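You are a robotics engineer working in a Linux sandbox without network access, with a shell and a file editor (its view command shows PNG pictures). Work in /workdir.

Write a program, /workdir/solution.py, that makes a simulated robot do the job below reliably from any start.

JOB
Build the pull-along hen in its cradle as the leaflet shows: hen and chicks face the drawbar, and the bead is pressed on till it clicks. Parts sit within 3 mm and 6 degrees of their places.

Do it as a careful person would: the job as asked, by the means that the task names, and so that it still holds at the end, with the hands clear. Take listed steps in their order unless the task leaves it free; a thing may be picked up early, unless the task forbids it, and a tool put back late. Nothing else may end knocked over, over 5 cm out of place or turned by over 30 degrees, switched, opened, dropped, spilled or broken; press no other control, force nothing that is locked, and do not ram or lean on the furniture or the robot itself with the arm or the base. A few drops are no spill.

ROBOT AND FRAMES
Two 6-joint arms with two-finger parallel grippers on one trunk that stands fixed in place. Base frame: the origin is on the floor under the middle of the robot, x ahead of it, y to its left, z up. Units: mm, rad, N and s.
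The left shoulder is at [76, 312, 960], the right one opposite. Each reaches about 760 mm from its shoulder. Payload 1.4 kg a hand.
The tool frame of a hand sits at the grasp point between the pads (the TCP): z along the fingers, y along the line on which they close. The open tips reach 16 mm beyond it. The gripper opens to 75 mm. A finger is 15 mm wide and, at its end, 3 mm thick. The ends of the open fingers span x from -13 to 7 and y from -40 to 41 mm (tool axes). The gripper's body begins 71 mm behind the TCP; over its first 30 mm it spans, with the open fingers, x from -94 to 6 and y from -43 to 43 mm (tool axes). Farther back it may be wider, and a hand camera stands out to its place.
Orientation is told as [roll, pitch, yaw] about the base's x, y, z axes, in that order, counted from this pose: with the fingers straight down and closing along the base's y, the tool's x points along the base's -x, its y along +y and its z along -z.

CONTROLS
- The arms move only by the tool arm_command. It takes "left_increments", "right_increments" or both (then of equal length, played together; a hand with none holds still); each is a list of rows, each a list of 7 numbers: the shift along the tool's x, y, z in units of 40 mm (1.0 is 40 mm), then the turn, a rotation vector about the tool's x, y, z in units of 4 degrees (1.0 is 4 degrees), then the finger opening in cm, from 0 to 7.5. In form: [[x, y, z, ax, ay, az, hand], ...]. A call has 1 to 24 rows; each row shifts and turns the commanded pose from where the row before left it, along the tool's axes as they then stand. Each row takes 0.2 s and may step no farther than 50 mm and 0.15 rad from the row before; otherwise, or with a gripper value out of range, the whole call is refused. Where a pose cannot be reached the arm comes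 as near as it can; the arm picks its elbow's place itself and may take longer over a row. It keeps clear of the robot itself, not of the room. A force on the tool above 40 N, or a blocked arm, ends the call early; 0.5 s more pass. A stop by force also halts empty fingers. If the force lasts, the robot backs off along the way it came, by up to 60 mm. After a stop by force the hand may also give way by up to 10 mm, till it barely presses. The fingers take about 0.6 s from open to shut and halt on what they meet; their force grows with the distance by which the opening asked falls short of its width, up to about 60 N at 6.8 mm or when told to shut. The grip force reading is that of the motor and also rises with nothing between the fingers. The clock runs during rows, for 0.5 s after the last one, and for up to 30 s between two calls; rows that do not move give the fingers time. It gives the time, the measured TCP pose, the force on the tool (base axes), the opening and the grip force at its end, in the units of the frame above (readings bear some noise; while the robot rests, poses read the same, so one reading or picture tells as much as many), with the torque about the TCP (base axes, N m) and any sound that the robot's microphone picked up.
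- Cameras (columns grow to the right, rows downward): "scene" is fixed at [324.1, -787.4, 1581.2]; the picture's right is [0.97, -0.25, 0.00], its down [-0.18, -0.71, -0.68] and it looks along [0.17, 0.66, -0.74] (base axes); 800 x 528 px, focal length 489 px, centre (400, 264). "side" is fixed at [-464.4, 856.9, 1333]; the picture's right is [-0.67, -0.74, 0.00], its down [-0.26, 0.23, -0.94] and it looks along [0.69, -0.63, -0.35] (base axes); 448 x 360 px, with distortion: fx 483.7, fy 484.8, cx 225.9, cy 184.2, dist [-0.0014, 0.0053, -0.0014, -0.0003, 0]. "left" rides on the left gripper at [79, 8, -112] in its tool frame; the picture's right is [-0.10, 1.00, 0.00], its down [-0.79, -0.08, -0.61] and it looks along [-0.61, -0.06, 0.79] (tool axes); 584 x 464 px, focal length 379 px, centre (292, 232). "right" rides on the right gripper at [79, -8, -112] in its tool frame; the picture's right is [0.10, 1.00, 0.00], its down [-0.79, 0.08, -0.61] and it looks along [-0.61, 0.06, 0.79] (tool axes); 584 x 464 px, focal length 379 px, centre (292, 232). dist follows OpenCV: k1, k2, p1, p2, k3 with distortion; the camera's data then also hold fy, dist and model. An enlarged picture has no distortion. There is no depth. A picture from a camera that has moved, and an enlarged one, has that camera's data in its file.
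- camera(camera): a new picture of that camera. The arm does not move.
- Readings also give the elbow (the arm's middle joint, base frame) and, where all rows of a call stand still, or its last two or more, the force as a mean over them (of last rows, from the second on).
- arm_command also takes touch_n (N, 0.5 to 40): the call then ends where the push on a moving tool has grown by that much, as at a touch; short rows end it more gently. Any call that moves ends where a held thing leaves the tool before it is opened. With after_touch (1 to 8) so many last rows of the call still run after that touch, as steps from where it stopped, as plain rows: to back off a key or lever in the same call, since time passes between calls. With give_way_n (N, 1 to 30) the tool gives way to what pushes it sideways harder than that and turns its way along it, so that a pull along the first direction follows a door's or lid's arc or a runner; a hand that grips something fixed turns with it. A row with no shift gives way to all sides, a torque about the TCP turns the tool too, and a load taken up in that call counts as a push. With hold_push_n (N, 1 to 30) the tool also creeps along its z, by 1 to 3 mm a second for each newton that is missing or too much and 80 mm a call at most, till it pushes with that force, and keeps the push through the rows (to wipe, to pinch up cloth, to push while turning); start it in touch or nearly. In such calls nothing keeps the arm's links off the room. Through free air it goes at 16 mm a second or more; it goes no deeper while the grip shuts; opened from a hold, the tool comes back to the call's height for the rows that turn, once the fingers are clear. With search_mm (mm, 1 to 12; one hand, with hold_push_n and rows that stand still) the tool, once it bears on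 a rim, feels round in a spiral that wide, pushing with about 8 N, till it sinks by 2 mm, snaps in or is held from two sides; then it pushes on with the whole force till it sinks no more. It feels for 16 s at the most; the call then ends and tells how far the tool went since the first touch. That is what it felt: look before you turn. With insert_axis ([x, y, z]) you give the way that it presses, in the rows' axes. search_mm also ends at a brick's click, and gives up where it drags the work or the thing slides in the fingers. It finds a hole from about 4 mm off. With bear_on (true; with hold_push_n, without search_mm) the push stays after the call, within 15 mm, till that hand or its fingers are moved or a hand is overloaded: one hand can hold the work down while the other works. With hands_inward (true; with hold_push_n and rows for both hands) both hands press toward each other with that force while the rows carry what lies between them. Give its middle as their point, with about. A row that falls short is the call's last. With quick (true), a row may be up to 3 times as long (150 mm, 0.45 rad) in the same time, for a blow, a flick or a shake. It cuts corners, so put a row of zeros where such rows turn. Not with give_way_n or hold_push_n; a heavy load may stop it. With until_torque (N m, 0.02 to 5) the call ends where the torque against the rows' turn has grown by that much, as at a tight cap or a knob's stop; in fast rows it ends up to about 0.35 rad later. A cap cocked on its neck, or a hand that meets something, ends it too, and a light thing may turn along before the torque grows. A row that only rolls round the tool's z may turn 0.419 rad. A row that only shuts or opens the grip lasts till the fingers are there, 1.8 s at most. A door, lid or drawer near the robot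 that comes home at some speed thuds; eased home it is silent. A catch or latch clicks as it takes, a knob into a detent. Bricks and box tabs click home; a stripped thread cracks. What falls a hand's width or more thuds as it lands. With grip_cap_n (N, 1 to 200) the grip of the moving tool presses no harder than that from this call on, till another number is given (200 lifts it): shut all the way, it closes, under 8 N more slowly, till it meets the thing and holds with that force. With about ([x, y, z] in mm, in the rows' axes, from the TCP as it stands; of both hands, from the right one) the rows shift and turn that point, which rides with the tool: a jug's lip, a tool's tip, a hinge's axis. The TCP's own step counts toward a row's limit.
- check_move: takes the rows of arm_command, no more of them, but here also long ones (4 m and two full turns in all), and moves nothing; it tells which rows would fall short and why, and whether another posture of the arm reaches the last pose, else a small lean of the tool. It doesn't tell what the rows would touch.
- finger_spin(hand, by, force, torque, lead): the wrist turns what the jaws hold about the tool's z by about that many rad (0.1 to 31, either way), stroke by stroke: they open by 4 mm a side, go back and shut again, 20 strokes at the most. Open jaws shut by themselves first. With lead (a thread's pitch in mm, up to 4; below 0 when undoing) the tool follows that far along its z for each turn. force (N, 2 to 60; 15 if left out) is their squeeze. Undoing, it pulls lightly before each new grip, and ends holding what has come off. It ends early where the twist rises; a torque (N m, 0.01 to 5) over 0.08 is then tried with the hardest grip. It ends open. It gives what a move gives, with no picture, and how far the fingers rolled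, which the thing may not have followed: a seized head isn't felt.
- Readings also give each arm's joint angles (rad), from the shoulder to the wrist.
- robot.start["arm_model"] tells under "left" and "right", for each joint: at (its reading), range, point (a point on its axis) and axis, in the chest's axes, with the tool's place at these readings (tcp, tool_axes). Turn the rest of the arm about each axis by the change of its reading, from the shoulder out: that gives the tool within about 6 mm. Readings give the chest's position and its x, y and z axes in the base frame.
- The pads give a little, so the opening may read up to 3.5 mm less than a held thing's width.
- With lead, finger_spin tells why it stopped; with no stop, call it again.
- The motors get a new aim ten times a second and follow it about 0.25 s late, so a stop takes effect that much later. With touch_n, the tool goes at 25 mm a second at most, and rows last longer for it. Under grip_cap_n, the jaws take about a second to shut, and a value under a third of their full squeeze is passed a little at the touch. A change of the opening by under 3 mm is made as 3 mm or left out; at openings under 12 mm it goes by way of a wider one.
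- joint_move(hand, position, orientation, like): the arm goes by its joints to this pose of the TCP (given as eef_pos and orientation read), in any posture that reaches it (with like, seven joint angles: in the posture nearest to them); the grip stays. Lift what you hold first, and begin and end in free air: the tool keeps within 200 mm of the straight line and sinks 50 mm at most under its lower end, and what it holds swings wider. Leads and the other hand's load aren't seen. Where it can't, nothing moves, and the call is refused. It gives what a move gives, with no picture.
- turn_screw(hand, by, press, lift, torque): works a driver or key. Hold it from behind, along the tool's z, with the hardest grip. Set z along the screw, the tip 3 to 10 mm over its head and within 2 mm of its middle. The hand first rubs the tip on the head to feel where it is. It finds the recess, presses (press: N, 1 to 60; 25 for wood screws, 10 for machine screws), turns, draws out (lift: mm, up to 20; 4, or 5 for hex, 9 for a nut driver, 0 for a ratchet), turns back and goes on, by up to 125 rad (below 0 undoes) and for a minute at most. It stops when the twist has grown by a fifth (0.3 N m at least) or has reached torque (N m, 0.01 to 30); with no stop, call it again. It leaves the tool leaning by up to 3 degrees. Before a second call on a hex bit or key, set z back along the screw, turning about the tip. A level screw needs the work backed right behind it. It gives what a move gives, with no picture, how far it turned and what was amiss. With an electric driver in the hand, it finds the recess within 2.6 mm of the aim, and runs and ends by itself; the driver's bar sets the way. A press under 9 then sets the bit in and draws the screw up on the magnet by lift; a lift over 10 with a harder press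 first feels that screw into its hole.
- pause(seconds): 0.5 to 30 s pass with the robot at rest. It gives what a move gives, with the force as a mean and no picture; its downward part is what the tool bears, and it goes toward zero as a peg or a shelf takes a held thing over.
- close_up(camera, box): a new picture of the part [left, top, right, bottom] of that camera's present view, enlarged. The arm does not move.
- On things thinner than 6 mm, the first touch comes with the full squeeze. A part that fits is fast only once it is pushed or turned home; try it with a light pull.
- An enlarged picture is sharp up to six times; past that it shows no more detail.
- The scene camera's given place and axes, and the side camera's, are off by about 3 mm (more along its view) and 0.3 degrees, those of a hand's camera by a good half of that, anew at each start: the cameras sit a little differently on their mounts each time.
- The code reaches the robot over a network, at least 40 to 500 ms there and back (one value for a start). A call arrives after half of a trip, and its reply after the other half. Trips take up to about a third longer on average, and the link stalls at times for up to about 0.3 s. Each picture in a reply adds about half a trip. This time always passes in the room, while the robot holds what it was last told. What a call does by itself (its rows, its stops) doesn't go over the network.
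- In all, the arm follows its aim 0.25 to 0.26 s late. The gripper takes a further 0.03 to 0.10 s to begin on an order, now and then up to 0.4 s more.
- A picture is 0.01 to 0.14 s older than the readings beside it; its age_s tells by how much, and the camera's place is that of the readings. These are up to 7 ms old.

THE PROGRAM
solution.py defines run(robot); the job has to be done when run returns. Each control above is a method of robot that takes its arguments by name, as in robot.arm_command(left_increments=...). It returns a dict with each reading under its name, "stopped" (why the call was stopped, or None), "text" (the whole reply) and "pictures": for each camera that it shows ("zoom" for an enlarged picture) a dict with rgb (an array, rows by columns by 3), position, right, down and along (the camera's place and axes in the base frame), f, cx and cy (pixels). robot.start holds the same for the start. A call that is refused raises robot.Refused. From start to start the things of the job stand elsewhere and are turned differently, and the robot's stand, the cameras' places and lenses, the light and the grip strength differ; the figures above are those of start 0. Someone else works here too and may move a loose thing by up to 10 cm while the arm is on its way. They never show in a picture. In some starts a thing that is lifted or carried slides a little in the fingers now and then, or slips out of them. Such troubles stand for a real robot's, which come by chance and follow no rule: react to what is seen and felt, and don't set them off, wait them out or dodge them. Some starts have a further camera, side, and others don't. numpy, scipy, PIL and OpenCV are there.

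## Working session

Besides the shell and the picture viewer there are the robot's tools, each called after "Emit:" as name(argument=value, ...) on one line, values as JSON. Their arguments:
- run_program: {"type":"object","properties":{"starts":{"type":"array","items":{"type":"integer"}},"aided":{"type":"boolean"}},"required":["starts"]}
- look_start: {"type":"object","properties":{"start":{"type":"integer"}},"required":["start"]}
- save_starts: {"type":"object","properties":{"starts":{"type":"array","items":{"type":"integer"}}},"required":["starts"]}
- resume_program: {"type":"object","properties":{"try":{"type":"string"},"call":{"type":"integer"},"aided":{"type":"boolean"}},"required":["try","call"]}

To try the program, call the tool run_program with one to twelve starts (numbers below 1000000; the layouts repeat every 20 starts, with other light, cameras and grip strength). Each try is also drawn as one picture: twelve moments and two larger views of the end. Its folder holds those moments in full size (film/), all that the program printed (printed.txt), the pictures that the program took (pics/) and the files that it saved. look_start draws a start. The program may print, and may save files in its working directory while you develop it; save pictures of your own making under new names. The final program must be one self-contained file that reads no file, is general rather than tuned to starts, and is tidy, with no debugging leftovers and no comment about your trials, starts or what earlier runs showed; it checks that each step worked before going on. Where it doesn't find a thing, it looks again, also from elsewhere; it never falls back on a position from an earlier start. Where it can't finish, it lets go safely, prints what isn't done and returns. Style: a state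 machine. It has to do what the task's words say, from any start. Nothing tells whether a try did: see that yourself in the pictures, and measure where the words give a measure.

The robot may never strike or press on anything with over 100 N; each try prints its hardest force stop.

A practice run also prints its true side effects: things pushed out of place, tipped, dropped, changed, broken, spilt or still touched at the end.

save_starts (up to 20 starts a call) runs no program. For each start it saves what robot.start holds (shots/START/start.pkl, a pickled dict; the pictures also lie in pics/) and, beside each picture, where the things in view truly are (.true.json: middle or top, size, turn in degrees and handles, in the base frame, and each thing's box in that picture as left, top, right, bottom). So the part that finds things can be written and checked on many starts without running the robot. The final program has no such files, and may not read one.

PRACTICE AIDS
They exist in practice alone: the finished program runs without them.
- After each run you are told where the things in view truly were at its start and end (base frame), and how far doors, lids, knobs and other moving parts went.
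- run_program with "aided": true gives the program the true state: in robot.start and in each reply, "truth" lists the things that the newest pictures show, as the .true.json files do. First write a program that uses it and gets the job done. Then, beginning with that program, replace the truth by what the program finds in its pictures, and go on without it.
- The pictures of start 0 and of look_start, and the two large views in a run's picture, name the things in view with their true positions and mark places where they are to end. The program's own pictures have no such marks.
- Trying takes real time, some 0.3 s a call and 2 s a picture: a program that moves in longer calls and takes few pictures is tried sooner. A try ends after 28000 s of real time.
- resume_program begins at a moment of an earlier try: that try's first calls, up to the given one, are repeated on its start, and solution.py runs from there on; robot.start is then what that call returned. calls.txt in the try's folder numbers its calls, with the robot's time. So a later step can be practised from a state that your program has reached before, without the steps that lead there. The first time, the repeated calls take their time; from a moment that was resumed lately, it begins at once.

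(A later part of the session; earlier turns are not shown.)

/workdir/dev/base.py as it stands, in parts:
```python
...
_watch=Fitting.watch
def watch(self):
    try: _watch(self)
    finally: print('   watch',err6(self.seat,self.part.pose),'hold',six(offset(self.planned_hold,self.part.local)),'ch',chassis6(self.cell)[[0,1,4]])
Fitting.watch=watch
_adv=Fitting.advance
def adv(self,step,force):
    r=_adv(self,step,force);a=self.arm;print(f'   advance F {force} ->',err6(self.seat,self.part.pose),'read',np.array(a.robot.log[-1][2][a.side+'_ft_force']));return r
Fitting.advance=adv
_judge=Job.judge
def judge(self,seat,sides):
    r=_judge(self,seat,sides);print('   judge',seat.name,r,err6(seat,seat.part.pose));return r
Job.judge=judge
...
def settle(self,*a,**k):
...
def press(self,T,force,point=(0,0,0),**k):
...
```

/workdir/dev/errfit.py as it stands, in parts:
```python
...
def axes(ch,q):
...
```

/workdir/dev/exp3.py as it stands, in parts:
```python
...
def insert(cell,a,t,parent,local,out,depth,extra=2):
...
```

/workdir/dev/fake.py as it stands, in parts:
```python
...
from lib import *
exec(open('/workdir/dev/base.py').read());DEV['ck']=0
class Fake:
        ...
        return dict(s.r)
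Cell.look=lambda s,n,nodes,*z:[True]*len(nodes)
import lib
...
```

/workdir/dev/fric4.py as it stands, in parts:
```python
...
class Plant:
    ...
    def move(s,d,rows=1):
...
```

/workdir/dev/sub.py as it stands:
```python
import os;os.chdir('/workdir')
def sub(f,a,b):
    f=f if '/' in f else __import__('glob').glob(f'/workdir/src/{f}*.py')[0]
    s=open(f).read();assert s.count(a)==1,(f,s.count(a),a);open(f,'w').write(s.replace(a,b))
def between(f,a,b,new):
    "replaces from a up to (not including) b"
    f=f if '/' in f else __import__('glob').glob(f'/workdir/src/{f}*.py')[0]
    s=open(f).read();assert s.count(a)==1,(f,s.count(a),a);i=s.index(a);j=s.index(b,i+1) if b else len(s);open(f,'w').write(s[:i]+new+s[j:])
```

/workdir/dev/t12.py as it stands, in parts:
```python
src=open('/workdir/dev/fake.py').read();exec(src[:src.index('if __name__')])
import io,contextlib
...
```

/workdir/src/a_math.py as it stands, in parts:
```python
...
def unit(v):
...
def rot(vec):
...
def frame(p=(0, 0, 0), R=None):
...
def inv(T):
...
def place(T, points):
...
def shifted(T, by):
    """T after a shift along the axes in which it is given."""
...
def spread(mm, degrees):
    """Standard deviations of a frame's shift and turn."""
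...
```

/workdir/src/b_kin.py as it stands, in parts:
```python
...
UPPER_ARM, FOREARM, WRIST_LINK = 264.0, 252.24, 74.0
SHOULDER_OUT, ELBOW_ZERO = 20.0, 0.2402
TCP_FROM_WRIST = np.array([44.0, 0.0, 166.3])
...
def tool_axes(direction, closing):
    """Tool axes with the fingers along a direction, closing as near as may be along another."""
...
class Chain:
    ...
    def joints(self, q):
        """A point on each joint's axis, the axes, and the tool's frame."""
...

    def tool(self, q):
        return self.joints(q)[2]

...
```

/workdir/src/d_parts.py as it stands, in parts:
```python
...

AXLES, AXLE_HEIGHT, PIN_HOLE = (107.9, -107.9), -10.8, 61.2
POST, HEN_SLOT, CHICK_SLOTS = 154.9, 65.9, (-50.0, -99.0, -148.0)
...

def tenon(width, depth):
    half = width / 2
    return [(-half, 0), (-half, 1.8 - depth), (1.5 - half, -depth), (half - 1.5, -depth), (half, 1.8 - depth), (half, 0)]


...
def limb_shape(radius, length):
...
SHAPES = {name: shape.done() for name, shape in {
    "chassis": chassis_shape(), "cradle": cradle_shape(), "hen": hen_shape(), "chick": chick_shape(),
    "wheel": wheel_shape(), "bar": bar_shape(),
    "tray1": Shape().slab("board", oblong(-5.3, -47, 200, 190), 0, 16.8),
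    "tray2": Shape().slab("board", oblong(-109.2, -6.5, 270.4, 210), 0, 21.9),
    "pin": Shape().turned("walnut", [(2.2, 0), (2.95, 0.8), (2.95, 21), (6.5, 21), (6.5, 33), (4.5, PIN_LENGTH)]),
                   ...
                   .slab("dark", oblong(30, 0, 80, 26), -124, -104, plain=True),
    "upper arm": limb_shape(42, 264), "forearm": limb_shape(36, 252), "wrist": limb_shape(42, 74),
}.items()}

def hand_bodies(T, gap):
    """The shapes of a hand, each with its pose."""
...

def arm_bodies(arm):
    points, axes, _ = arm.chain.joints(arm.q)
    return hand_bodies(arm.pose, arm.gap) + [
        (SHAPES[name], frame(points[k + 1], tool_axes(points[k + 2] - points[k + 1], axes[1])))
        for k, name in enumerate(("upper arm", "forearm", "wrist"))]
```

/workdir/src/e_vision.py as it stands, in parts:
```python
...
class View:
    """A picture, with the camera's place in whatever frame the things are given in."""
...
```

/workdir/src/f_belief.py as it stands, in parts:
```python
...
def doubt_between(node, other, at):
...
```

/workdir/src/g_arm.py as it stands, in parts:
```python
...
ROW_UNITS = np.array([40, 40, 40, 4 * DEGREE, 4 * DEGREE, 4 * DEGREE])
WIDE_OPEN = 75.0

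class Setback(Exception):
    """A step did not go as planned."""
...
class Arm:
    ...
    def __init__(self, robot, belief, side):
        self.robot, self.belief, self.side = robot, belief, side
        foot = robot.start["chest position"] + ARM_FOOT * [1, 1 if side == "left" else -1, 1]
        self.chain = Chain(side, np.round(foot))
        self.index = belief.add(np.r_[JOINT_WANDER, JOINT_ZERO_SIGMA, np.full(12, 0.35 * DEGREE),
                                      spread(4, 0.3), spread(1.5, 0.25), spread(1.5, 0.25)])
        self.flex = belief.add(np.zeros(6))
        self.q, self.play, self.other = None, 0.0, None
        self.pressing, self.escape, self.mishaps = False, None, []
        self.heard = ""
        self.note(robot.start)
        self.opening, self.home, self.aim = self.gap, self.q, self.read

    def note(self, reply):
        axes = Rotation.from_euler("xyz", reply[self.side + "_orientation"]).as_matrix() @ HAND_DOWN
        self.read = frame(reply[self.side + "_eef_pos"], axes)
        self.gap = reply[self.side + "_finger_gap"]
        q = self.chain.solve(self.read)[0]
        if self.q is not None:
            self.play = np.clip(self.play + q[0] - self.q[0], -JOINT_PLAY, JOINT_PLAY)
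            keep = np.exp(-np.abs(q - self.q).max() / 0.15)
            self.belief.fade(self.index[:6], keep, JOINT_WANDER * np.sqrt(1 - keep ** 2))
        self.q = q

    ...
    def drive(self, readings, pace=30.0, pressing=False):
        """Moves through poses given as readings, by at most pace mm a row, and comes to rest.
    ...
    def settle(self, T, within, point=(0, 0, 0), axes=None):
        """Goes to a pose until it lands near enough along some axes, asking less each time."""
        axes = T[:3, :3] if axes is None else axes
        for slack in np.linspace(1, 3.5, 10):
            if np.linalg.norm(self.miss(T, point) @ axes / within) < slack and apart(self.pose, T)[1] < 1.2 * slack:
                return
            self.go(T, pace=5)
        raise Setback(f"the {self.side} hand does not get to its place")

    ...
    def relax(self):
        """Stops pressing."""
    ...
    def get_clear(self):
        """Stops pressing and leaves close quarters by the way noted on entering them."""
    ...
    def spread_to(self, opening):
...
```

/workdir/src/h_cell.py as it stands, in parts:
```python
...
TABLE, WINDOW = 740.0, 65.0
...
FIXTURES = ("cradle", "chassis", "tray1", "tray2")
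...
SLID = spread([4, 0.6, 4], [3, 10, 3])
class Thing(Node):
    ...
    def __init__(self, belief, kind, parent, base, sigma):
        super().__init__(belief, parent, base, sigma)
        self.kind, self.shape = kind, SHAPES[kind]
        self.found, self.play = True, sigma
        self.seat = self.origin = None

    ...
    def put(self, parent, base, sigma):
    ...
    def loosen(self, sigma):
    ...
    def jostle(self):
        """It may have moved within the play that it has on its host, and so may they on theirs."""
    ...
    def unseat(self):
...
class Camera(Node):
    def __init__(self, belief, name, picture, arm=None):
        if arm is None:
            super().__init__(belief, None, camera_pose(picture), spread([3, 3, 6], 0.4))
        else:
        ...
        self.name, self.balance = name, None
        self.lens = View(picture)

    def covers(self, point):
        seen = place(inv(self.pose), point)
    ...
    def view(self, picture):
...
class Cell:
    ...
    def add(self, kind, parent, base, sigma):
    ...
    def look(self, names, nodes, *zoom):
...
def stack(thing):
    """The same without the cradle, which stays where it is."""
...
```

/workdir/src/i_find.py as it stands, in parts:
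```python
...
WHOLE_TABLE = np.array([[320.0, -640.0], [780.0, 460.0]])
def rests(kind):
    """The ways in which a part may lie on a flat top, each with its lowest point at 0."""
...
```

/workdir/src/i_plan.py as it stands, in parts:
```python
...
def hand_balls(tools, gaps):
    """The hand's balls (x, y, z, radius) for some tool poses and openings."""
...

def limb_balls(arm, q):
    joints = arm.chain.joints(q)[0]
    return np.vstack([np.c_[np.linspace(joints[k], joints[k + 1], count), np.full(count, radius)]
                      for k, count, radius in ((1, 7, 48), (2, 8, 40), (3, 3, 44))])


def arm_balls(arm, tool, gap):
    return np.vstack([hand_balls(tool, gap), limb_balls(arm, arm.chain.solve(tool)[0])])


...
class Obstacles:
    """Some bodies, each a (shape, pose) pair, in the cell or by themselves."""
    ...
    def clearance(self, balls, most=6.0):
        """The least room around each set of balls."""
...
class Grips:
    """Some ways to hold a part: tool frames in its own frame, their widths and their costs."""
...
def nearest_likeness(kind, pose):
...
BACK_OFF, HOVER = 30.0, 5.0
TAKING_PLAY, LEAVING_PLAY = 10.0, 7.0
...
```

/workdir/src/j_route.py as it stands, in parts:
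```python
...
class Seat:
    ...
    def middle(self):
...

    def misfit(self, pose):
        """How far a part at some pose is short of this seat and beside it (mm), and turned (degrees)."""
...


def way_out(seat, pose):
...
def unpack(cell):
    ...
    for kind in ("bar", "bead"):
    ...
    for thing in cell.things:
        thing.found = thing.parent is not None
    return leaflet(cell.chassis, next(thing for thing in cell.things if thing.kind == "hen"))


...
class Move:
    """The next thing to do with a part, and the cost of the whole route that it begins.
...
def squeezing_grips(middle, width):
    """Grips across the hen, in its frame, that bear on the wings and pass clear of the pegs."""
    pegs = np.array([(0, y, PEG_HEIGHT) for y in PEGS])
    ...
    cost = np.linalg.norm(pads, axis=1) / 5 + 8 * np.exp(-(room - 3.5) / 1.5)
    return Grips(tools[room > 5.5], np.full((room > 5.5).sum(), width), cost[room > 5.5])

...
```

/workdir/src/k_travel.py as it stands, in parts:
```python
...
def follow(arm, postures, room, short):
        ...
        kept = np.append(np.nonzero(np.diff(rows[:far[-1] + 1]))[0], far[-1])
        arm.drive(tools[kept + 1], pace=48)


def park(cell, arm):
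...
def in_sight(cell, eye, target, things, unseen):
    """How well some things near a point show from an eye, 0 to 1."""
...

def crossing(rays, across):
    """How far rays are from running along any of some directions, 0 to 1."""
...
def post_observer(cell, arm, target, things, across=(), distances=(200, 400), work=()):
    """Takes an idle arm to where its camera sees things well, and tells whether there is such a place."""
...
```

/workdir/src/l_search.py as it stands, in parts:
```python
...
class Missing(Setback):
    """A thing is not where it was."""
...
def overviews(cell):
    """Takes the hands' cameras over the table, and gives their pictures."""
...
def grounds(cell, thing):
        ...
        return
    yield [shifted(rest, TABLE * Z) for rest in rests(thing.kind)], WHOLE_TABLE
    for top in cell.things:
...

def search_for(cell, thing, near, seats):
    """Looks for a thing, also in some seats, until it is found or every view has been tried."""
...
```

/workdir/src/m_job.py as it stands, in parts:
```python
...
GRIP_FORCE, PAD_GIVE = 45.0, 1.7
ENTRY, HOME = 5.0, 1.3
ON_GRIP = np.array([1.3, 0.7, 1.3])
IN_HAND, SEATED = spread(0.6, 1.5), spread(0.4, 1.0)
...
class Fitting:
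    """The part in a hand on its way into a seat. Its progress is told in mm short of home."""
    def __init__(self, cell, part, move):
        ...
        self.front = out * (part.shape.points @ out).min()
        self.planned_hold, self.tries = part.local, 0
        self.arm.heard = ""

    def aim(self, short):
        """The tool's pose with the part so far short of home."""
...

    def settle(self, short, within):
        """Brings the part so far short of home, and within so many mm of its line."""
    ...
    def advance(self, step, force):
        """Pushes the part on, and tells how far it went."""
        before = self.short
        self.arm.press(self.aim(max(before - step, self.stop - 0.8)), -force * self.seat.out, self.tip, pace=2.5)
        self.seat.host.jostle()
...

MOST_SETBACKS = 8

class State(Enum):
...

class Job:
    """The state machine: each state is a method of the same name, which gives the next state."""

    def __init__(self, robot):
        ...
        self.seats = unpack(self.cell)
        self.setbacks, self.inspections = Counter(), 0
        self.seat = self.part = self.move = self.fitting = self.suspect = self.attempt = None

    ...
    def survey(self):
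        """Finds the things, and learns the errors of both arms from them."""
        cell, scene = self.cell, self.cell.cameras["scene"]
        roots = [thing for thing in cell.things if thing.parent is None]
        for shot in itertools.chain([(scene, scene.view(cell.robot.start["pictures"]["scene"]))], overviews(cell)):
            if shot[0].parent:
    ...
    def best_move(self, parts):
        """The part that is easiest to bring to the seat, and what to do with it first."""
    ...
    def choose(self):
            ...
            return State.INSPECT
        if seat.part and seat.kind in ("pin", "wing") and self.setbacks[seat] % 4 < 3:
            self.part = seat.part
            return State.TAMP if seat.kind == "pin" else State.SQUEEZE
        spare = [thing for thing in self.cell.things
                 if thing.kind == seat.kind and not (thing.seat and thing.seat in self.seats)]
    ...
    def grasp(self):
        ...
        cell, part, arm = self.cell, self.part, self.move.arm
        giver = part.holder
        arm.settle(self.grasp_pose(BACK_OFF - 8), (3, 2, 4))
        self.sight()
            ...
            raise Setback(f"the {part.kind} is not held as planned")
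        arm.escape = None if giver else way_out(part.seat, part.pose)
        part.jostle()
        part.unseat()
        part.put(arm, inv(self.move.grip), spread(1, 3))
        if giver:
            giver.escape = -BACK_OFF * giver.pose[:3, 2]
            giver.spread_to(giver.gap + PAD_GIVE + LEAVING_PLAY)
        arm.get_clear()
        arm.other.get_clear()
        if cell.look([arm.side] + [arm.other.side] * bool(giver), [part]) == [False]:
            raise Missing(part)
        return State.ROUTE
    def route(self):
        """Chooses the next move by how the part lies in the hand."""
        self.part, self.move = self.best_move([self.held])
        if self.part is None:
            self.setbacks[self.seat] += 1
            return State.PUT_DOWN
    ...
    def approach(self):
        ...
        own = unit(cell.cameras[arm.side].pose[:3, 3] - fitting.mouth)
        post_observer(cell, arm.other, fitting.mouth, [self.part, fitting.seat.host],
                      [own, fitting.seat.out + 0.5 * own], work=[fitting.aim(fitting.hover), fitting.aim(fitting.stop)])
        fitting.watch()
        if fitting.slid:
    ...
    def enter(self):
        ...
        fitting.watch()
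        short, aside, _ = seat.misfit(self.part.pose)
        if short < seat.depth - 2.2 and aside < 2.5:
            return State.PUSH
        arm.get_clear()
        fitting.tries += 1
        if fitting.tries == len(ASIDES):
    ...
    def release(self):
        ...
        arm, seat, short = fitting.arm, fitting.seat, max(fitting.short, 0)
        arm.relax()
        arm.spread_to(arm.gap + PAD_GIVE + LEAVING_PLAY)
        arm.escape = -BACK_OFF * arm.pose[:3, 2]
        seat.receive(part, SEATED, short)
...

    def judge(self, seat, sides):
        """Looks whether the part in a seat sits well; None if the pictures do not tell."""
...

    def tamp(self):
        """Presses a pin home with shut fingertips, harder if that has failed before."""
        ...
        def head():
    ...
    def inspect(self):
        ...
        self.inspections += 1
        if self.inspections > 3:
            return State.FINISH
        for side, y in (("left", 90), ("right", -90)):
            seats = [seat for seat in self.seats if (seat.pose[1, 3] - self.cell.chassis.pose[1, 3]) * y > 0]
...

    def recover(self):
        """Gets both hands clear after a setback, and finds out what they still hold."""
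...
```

```bash
cd /workdir && cat > /tmp/e.py <<'EOF'
import sys;sys.path.insert(0,'/workdir/dev')
from sub import *
# arm model
sub('b_','SHOULDER_OUT, ELBOW_ZERO = 20.0, 0.2402','SHOULDER_OUT, ELBOW_STEP, ELBOW_ZERO = 20.0, 60.0, 0.2402')
sub('b_','''    def tool(self, q):
''','''    def limbs(self, q):
        """The ends of the upper arm, the elbow's step, the forearm, the wrist and the wrist's motor."""
        (_, shoulder, elbow, bend, wrist, _), axes, _ = self.joints(q)
        step = elbow + ELBOW_STEP * rot(axes[1] * (ELBOW_ZERO - np.pi / 2)) @ unit(bend - elbow)
        return [(shoulder, elbow), (elbow, step), (step, bend), (bend, wrist), (wrist, wrist + 48 * self.sign * axes[4])]

    def tool(self, q):
''')
sub('d_','''    "upper arm": limb_shape(42, 264), "forearm": limb_shape(36, 252), "wrist": limb_shape(42, 74),
''','''    **{name: limb_shape(*size) for name, size in LIMBS.items()},
''')
sub('d_','''

def tenon(''','''# Each limb's radius and length.
LIMBS = {"upper arm": (46, 264), "elbow": (46, 60), "forearm": (40, 245), "wrist": (44, 74), "wrist motor": (36, 48)}


def tenon(''')
between('d_','def arm_bodies(',None,'''def arm_bodies(arm):
    return hand_bodies(arm.pose, arm.gap) + [(SHAPES[name], frame(start, tool_axes(end - start, X + 2 * Y + 3 * Z)))
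                                             for name, (start, end) in zip(LIMBS, arm.chain.limbs(arm.q))]
''')
between('i_plan','def limb_balls(','def arm_balls','''def limb_balls(arm, q):
    return np.array([(*(start + (end - start) * (k + 1) / count), radius)
                     for (start, end), (radius, length) in zip(arm.chain.limbs(q), LIMBS.values())
                     for count in [round(length / 38)] for k in range(count)])


''')
sub('d_','-10.8, 61.2','-10.8, 61.9')
# blocked
sub('g_','''        self.heard = ""
        self.note(robot.start)''','''        self.heard, self.idle_force = "", 6.0
        self.note(robot.start)''')
sub('g_','''        self.gap = reply[self.side + "_finger_gap"]
''','''        self.gap, self.force = reply[self.side + "_finger_gap"], np.linalg.norm(reply[self.side + "_ft_force"])
''')
sub('g_','''        for slack in np.linspace(1, 3.5, 10):
''','''        for slack in np.linspace(1, 3.5, 10):
            if self.force > self.idle_force + BLOCKED:
                self.pressing = True
                raise Setback(f"the {self.side} hand has met something")
''')
sub('g_','WIDE_OPEN = 75.0','WIDE_OPEN, BLOCKED = 75.0, 10.0')
sub('k_','''        arm.drive(tools[kept + 1], pace=48)
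''','''        arm.drive(tools[kept + 1], pace=48)
        arm.idle_force = max(arm.idle_force, arm.force)
''')
# fixed cameras
sub('h_','''        self.lens = View(picture)
''','''        self.lens = View(picture)
        self.view(picture)
''')
sub('k_','''def crossing(''','''def onlookers(cell, target, things):
    """The fixed cameras that have a fair view of some things near a point."""
    return [name for name, camera in cell.cameras.items() if camera.parent is None and camera.covers(target)
            and in_sight(cell, camera.pose[:3, 3], target, things, None) > 0.35]


def crossing(''')
# rests
sub('h_','''        self.found, self.play = True, sigma
''','''        self.found, self.handled, self.play = True, False, sigma
''')
between('l_','    yield [shifted(rest, TABLE * Z) for rest in rests(thing.kind)], WHOLE_TABLE','def search_for','''    ways = rests(thing.kind)[:None if thing.handled else 1]
    yield [shifted(rest, TABLE * Z) for rest in ways], WHOLE_TABLE
    for top in cell.things:
        if top.kind in FIXTURES[1:] and top.known:
            corners = place(top.pose, top.shape.points)
            level = top.pose[2, 3] if top is cell.chassis else corners[:, 2].max()
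            yield [shifted(rest, level * Z) for rest in ways], np.array([corners.min(0)[:2], corners.max(0)[:2]])


''')
sub('j_','''        thing.found = thing.parent is not None
''','''        thing.found = thing.handled = thing.parent is not None
''')
# squeeze
sub('j_','''    return Grips(tools[room > 5.5], np.full((room > 5.5).sum(), width), cost[room > 5.5])''',
'''    good = (room > 5.5) & (Obstacles([(SHAPES["hen"], np.eye(4))], in_cell=False).clearance(
        hand_balls(tools, np.full(len(tools), width + 14)), 8) > 6)
    return Grips(tools[good], np.full(good.sum(), width), cost[good])''')
sub('j_','"""Grips across the hen, in its frame, that bear on the wings and pass clear of the pegs."""','"""Grips across the hen, in its frame, that bear on the wings and pass clear of the pegs and the head."""')

# job
sub('m_','ENTRY, HOME = 5.0, 1.3','ENTRY, HOME, GENTLE = 4.6, 1.6, 3.0')
sub('m_','''        self.planned_hold, self.tries = part.local, 0
''','''        self.planned_hold, self.tries, self.force, self.observed = part.local, 0, 0.0, False
''')
between('m_','    def watch(self):','    def settle(self, short','''    def watch(self):
        """Looks at the part and its seat; also with the fixed cameras while the other hand cannot."""
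        names = [self.arm.side, self.arm.other.side]
        if not self.observed or self.arm.other.pressing:
            names += onlookers(self.cell, self.mouth, [self.part])
        self.part.loosen(IN_HAND / 2)
        if self.cell.look(names, [*stack(self.seat.host), self.part], self.mouth)[-1] is False:
            raise Missing(self.part)

''')
sub('m_','''        before = self.short
        self.arm.press(''','''        before, self.force = self.short, force
        self.arm.press(''')
sub('m_','''        self.setbacks, self.inspections = Counter(), 0''','''        self.setbacks, self.grasps, self.inspections = Counter(), Counter(), 0''')
sub('m_','''        giver = part.holder
        arm.settle(''','''        giver, part.handled = part.holder, True
        self.grasps[self.seat] += 1
        self.setbacks[self.seat] += self.grasps[self.seat] > MOST_GRASPS
        arm.settle(''')
sub('m_','MOST_SETBACKS = 8','MOST_SETBACKS, MOST_GRASPS = 8, 9')
sub('m_','''        arm.escape = None if giver else way_out(part.seat, part.pose)
        part.jostle()
        part.unseat()
        part.put(arm, inv(self.move.grip), spread(1, 3))
''','''        arm.escape = None if giver else way_out(part.seat, part.pose)
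        seat, pose = part.seat, part.pose
        part.jostle()
        part.unseat()
        part.put(arm, inv(self.move.grip), spread(1, 3))
        if seat is self.seat and not seat.hold and seat.entered(pose) and self.setbacks[seat] % 3:
            likeness = nearest_likeness(part.kind, inv(seat.pose) @ pose)
            self.fitting = Fitting(cell, part, Move(arm=arm, seat=seat, pose=likeness))
            self.fitting.watch()
            return State.PUSH
''')
sub('j_','''    def misfit(self, pose):''','''    def entered(self, pose):
        short, aside, _ = self.misfit(pose)
        return short < self.depth - 2.2 and aside < 2.5

    def misfit(self, pose):''')
sub('m_','''        short, aside, _ = seat.misfit(self.part.pose)
        if short < seat.depth - 2.2 and aside < 2.5:
            return State.PUSH
        arm.get_clear()
''','''        if seat.entered(self.part.pose):
            return State.PUSH
        arm.get_clear()
        self.part.loosen(SLID / 4)
''')
sub('m_','''        post_observer(cell, arm.other, fitting.mouth, [self.part, fitting.seat.host],
                      [own, fitting.seat.out + 0.5 * own], work=[fitting.aim(fitting.hover), fitting.aim(fitting.stop)])
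''','''        fitting.observed = post_observer(cell, arm.other, fitting.mouth, [self.part, fitting.seat.host],
                                         [own, fitting.seat.out + 0.5 * own],
                                         work=[fitting.aim(fitting.hover), fitting.aim(fitting.stop)])
''')
sub('m_','''        self.part, self.move = self.best_move([self.held])
        if self.part is None:
''','''        self.part, self.move = self.best_move([self.held])
        if self.part is None or self.setbacks[self.seat] >= MOST_SETBACKS:
''')
sub('m_','''        arm.relax()
        arm.spread_to(arm.gap + PAD_GIVE + LEAVING_PLAY)
        arm.escape = -BACK_OFF * arm.pose[:3, 2]''','''        if fitting.force > GENTLE:
            arm.press(arm.pose, -GENTLE / 2 * seat.out, fitting.tip)
        arm.spread_to(arm.gap + PAD_GIVE + LEAVING_PLAY)
        arm.escape, arm.pressing = -BACK_OFF * arm.pose[:3, 2], False''')
between('m_','    def judge(self, seat, sides):','    def tamp(self):','''    def judge(self, seat, names):
        """Looks how the part in a seat sits; None if the pictures do not tell."""
        seen = self.cell.look(names, stack(seat.part), seat.middle, max(WINDOW, seat.part.shape.radius + 15))[-1]
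        if not seen:
            return None if seen is None else Verdict.GONE
        short, aside, degrees = seat.misfit(seat.part.pose)
        loose = 1 if seat is seat.whole else 3
        excess = short - loose * HOME
        doubt = np.sqrt(seat.local_out @ doubt_between(seat.part, seat.host, seat.pose)[:3, :3] @ seat.local_out)
        if doubt > max(0.6, abs(excess) / 1.5):
            return None
        return Verdict.GOOD if excess < 0 and aside < 2.2 * loose and degrees < 4.5 * loose else Verdict.AMISS

    def views_of(self, seat):
        """Cameras that may show the part in a seat, the handiest first."""
        cell = self.cell
        yield [*cell.arms]
        yield onlookers(cell, seat.middle, [seat.part])
        for arm in cell.arms.values():
            arm.get_clear()
        for arm in sorted(cell.arms.values(), key=lambda arm: np.linalg.norm(arm.chain.foot - seat.middle)):
            if post_observer(cell, arm, seat.middle, [seat.part], [seat.out]):
                yield [arm.side]

    def check(self):
        """Sees how the part sits now that it has been let go; a bad finding takes a second opinion."""
        seat, fitting, self.fitting = self.part.seat, self.fitting, None
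        if fitting and seat is self.seat and seat.kind in PRESSED_BY and seat.misfit(self.part.pose)[0] > HOME:
            return PRESSED_BY[seat.kind]
        verdicts = []
        for names in self.views_of(seat):
            verdicts += filter(None, [self.judge(seat, names)])
            if Verdict.GOOD in verdicts or verdicts.count(Verdict.AMISS) > 1:
                break
        for arm in self.cell.arms.values():
            arm.get_clear()
        if Verdict.GOOD in verdicts or not verdicts:
            seat.done = seat is seat.whole
            return State.CHOOSE
        if self.locked(seat):
            self.setbacks[seat] = MOST_SETBACKS
        elif Verdict.AMISS not in verdicts:
            raise Missing(self.part)
        raise Setback(f"the {seat.name} does not sit well")

    def locked(self, seat):
        """Whether later parts keep this one from being taken up again."""
        later = [other for other in self.seats[self.seats.index(seat.whole) + 1:] if other.part]
        return any(other.host is seat.part or LOCKED_BY.get(seat.kind) == other.kind
                   and np.linalg.norm(other.middle - seat.middle) < 40 for other in later)

''')
sub('m_','''class Job:
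''','''class Verdict(Enum):
    GOOD = auto()
    AMISS = auto()
    GONE = auto()


PRESSED_BY = {"pin": State.TAMP, "wing": State.SQUEEZE}
LOCKED_BY = {"wheel": "pin", "bar": "bead"}


class Job:
''')
sub('m_','''        if seat.part and seat.kind in ("pin", "wing") and self.setbacks[seat] % 4 < 3:
            self.part = seat.part
            return State.TAMP if seat.kind == "pin" else State.SQUEEZE
''','''        if seat in self.doubted:
            self.doubted.remove(seat)
            self.part = seat.part
            return State.CHECK
        if seat.part and seat.kind in PRESSED_BY and self.setbacks[seat] % 4 < 3:
            self.part = seat.part
            return PRESSED_BY[seat.kind]
''')
sub('m_','''        self.seat = self.part = self.move''','''        self.doubted = set()
        self.seat = self.part = self.move''')
between('m_','''        for side, y in (("left", 90)''','    def recover(','''        cell = self.cell
        for side, y in (("left", 90), ("right", -90)):
            post_observer(cell, cell.arms[side], place(cell.chassis.pose, (0, y, 40)), [cell.chassis], [Z], (280, 400))
        for seat in self.seats:
            seat.part.loosen(SEATED / 2)
            nearest = "left" if seat.middle[1] > cell.chassis.pose[1, 3] else "right"
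            verdict = (self.judge(seat, [nearest]) or self.judge(seat, [cell.arms[nearest].other.side])
                       or self.judge(seat, onlookers(cell, seat.middle, [seat.part])))
            if verdict in (Verdict.AMISS, Verdict.GONE):
                seat.done = False
                self.doubted.add(seat)
        return State.CHOOSE if self.doubted else State.FINISH

''')
sub('m_','''        if self.inspections > 3:''','''        if self.inspections > 2:''')
sub('m_','''        cell, scene = self.cell, self.cell.cameras["scene"]
        roots = [thing for thing in cell.things if thing.parent is None]
        for shot in itertools.chain([(scene, scene.view(cell.robot.start["pictures"]["scene"]))], overviews(cell)):''','''        cell, scene = self.cell, self.cell.cameras["scene"]
        roots = [thing for thing in cell.things if thing.parent is None]
        for shot in itertools.chain([(scene, scene.view(cell.robot.start["pictures"]["scene"]))], overviews(cell)):''')
sub('/workdir/dev/base.py','def judge(self,seat,sides):\n    r=_judge(self,seat,sides);print(\'   judge\',seat.name,r,','def judge(self,seat,sides):\n    r=_judge(self,seat,sides);print(\'   judge\',seat.name,*sides,r and r.name,')
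sub('/workdir/dev/fake.py',"Cell.look=lambda s,n,nodes,*z:[True]*len(nodes)","Cell.look=lambda s,n,nodes,*z:[True]*len(nodes)")
EOF
python3 /tmp/e.py && cd dev && python3 t13.py > /dev/null && python3 -c "
import cv2;im=cv2.imread('/tmp/a.png');cv2.imwrite('/tmp/a.png',cv2.resize(im,None,fx=.7,fy=.7,interpolation=cv2.INTER_AREA))"; (python3 fake.py 0 > /tmp/f0.txt 2>&1 &  python3 fake.py 8 > /tmp/f8.txt 2>&1; wait); for f in /tmp/f0.txt /tmp/f8.txt; do grep -E "^[A-Z_]+:|START|Error|Not done|built" $f | cut -c1-150; done; grep -e "-> \(bead\|.*wing\|.*feather\)" /tmp/f0.txt | sed -E 's/ +/ /g' | cut -c1-90
```

```text
SQUEEZE: there is no way to press the wings on
SQUEEZE: there is no way to press the wings on
SQUEEZE: there is no way to press the wings on
LINE_UP: the left hand has no room to press
LINE_UP: the left hand has no room to press
LINE_UP: the left hand has no room to press
LINE_UP: the left hand has no room to press
LINE_UP: the left hand has no room to press
Not done: right wing, left wing, blue feather, orange feather, teal feather, comb, first chick, second chick, third chick
START 0 rows 2141 calls 443 cpu 145 setbacks 8
SQUEEZE: there is no way to press the wings on
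SQUEEZE: there is no way to press the wings on
SQUEEZE: there is no way to press the wings on
LINE_UP: the left hand has no room to press
LINE_UP: the left hand has no room to press
LINE_UP: the left hand has no room to press
LINE_UP: the left hand has no room to press
LINE_UP: the left hand has no room to press
Not done: right wing, left wing, blue feather, orange feather, teal feather, comb, first chick, second chick, third chick
START 8 rows 2194 calls 446 cpu 153 setbacks 8
 -> bead left cost 2.4 grip w 22.4 dir [ 0.29 -0.21 -0.93]
 -> bead left cost 1.0 put bead [ 0. 0. 0. 0. 0. 12.]
 -> right wing right cost 18.8 grip w 9.8 dir [ 0.01 0.05 -1. ]
 -> right wing left cost 17.6 grip w 38.1 dir [-0.1 -0.96 -0.26] MEET
 -> right wing left cost 8.9 put right wing [8. 0. 0. 0. 0. 0.]
 -> right wing right cost 16.2 grip w 38.8 dir [ 0.05 0.98 -0.18]
 -> right wing right cost 9.3 put right wing [8. 0. 0. 0. 0. 0.]
 -> right wing right cost 11.8 put right wing [8. 0. 0. 0. 0. 0.]
 -> right wing right cost 14.3 put right wing [8. 0. 0. 0. 0. 0.]
 -> right wing right cost 16.8 put right wing [8. 0. 0. 0. 0. 0.]
 -> right wing right cost 19.3 put right wing [8. 0. 0. 0. 0. 0.]
```

View /tmp/a.png

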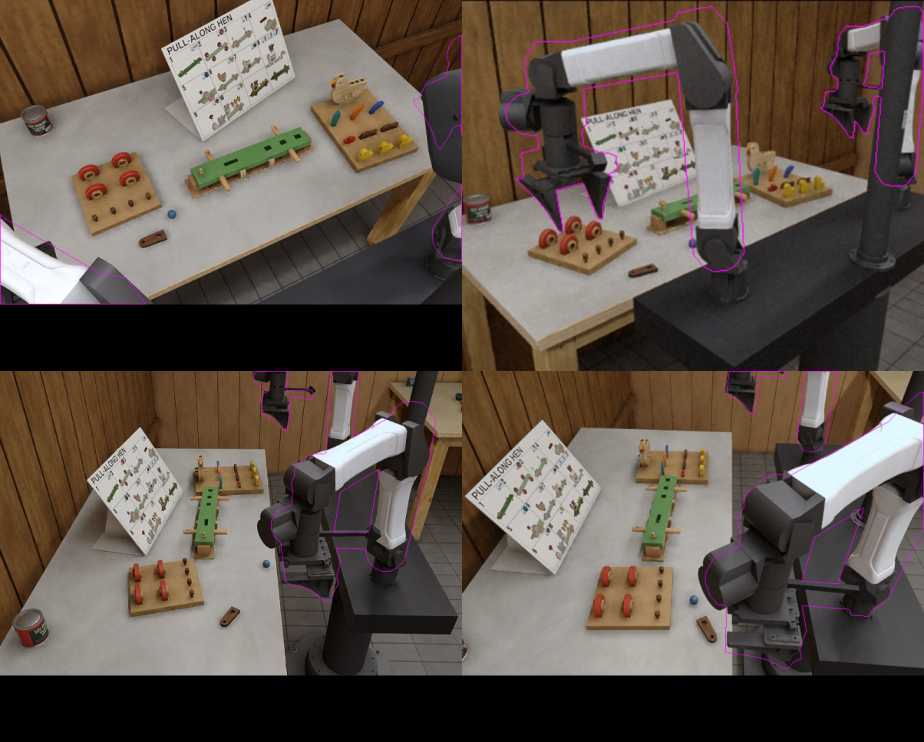

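```bash
cd /workdir && wc -l src/*.py && grep -n "def squeezing_grips" -A60 src/*.py | head -120
```

```text
   105 src/a_math.py
    76 src/b_kin.py
   135 src/c_shape.py
   151 src/d_parts.py
   350 src/e_vision.py
    64 src/f_belief.py
   190 src/g_arm.py
   201 src/h_cell.py
   134 src/i_find.py
   273 src/i_plan.py
   336 src/j_route.py
   242 src/k_travel.py
    72 src/l_search.py
   546 src/m_job.py
  2875 total
src/j_route.py:305:def squeezing_grips(middle, width):
src/j_route.py-306-    """Grips across the hen, in its frame, that bear on the wings and pass clear of the pegs and the head."""
src/j_route.py-307-    pegs = np.array([(0, y, PEG_HEIGHT) for y in PEGS])
src/j_route.py-308-    tools = np.array([frame(pegs.mean(0) + (middle, y, z), tool_axes(slanted(angle), side * X)) @ frame([0, 0, 6 - TIP])
src/j_route.py-309-                      for y in range(-20, 21, 4) for z in range(0, 13, 3) for angle in range(180, 361, 6)
src/j_route.py-310-                      for side in (1, -1)])
src/j_route.py-311-    x, _, z = np.moveaxis([place(inv(tool), pegs) for tool in tools], -1, 0)
src/j_route.py-312-    back, front, _, _ = finger_at(z)
src/j_route.py-313-    room = np.max([z - TIP, x - front, 0.74 * (back - x)], 0).min(1)
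src/j_route.py-314-    pads = (tools @ [0, 0, TIP - 6, 1])[:, 1:3] - pegs.mean(0)[1:]
src/j_route.py-315-    cost = np.linalg.norm(pads, axis=1) / 5 + 8 * np.exp(-(room - 3.5) / 1.5)
src/j_route.py-316-    good = (room > 5.5) & (Obstacles([(SHAPES["hen"], np.eye(4))], in_cell=False).clearance(
src/j_route.py-317-        hand_balls(tools, np.full(len(tools), width + 14)), 8) > 6)
src/j_route.py-318-    return Grips(tools[good], np.full(good.sum(), width), cost[good])
src/j_route.py-319-
src/j_route.py-320-
src/j_route.py-321-def laying_pose(cell, part):
src/j_route.py-322-    """A tool pose that lays the held part on a free place of the table, as flat as may be."""
src/j_route.py-323-    arm, random, count = part.holder, np.random.default_rng(0), 6000
src/j_route.py-324-    tools = frames(random.uniform([390, -260, 0], [450, 120, 0], (count, 3)),
src/j_route.py-325-                   Rotation.random(count, random_state=0).as_matrix())
src/j_route.py-326-    hand = hand_balls(tools, np.full(count, arm.gap + PAD_GIVE + TAKING_PLAY))
src/j_route.py-327-    heights = (tools @ part.local)[:, 2] @ np.c_[part.shape.sparse, np.ones(len(part.shape.sparse))].T
src/j_route.py-328-    tools[:, 2, 3] = TABLE + 1 - np.minimum(heights.min(1), (hand[..., 2] - hand[..., 3]).min(1) - 2)
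src/j_route.py-329-    cost = strain(arm, tools, 25 * Z) + tools[:, 2, 3] + heights.max(1) / 2 + heights.mean(1) / 2
src/j_route.py-330-    obstacles = cell.obstacles([part])
src/j_route.py-331-    for k in np.argsort(cost)[:min(200, np.isfinite(cost).sum())]:
src/j_route.py-332-        around = np.r_[place(tools[k] @ part.local, part.shape.middle)[:2], TABLE + 10]
src/j_route.py-333-        if (obstacles.coarse.query(around)[0] > part.shape.radius + 25
src/j_route.py-334-                and obstacles.clearance(hand_balls(shifted(tools[k], 6 * Z), arm.gap + 2 * TAKING_PLAY)) > 5):
src/j_route.py-335-            return tools[k]
src/j_route.py-336-    raise Setback(f"there is no room to lay the {part.kind} down")
```

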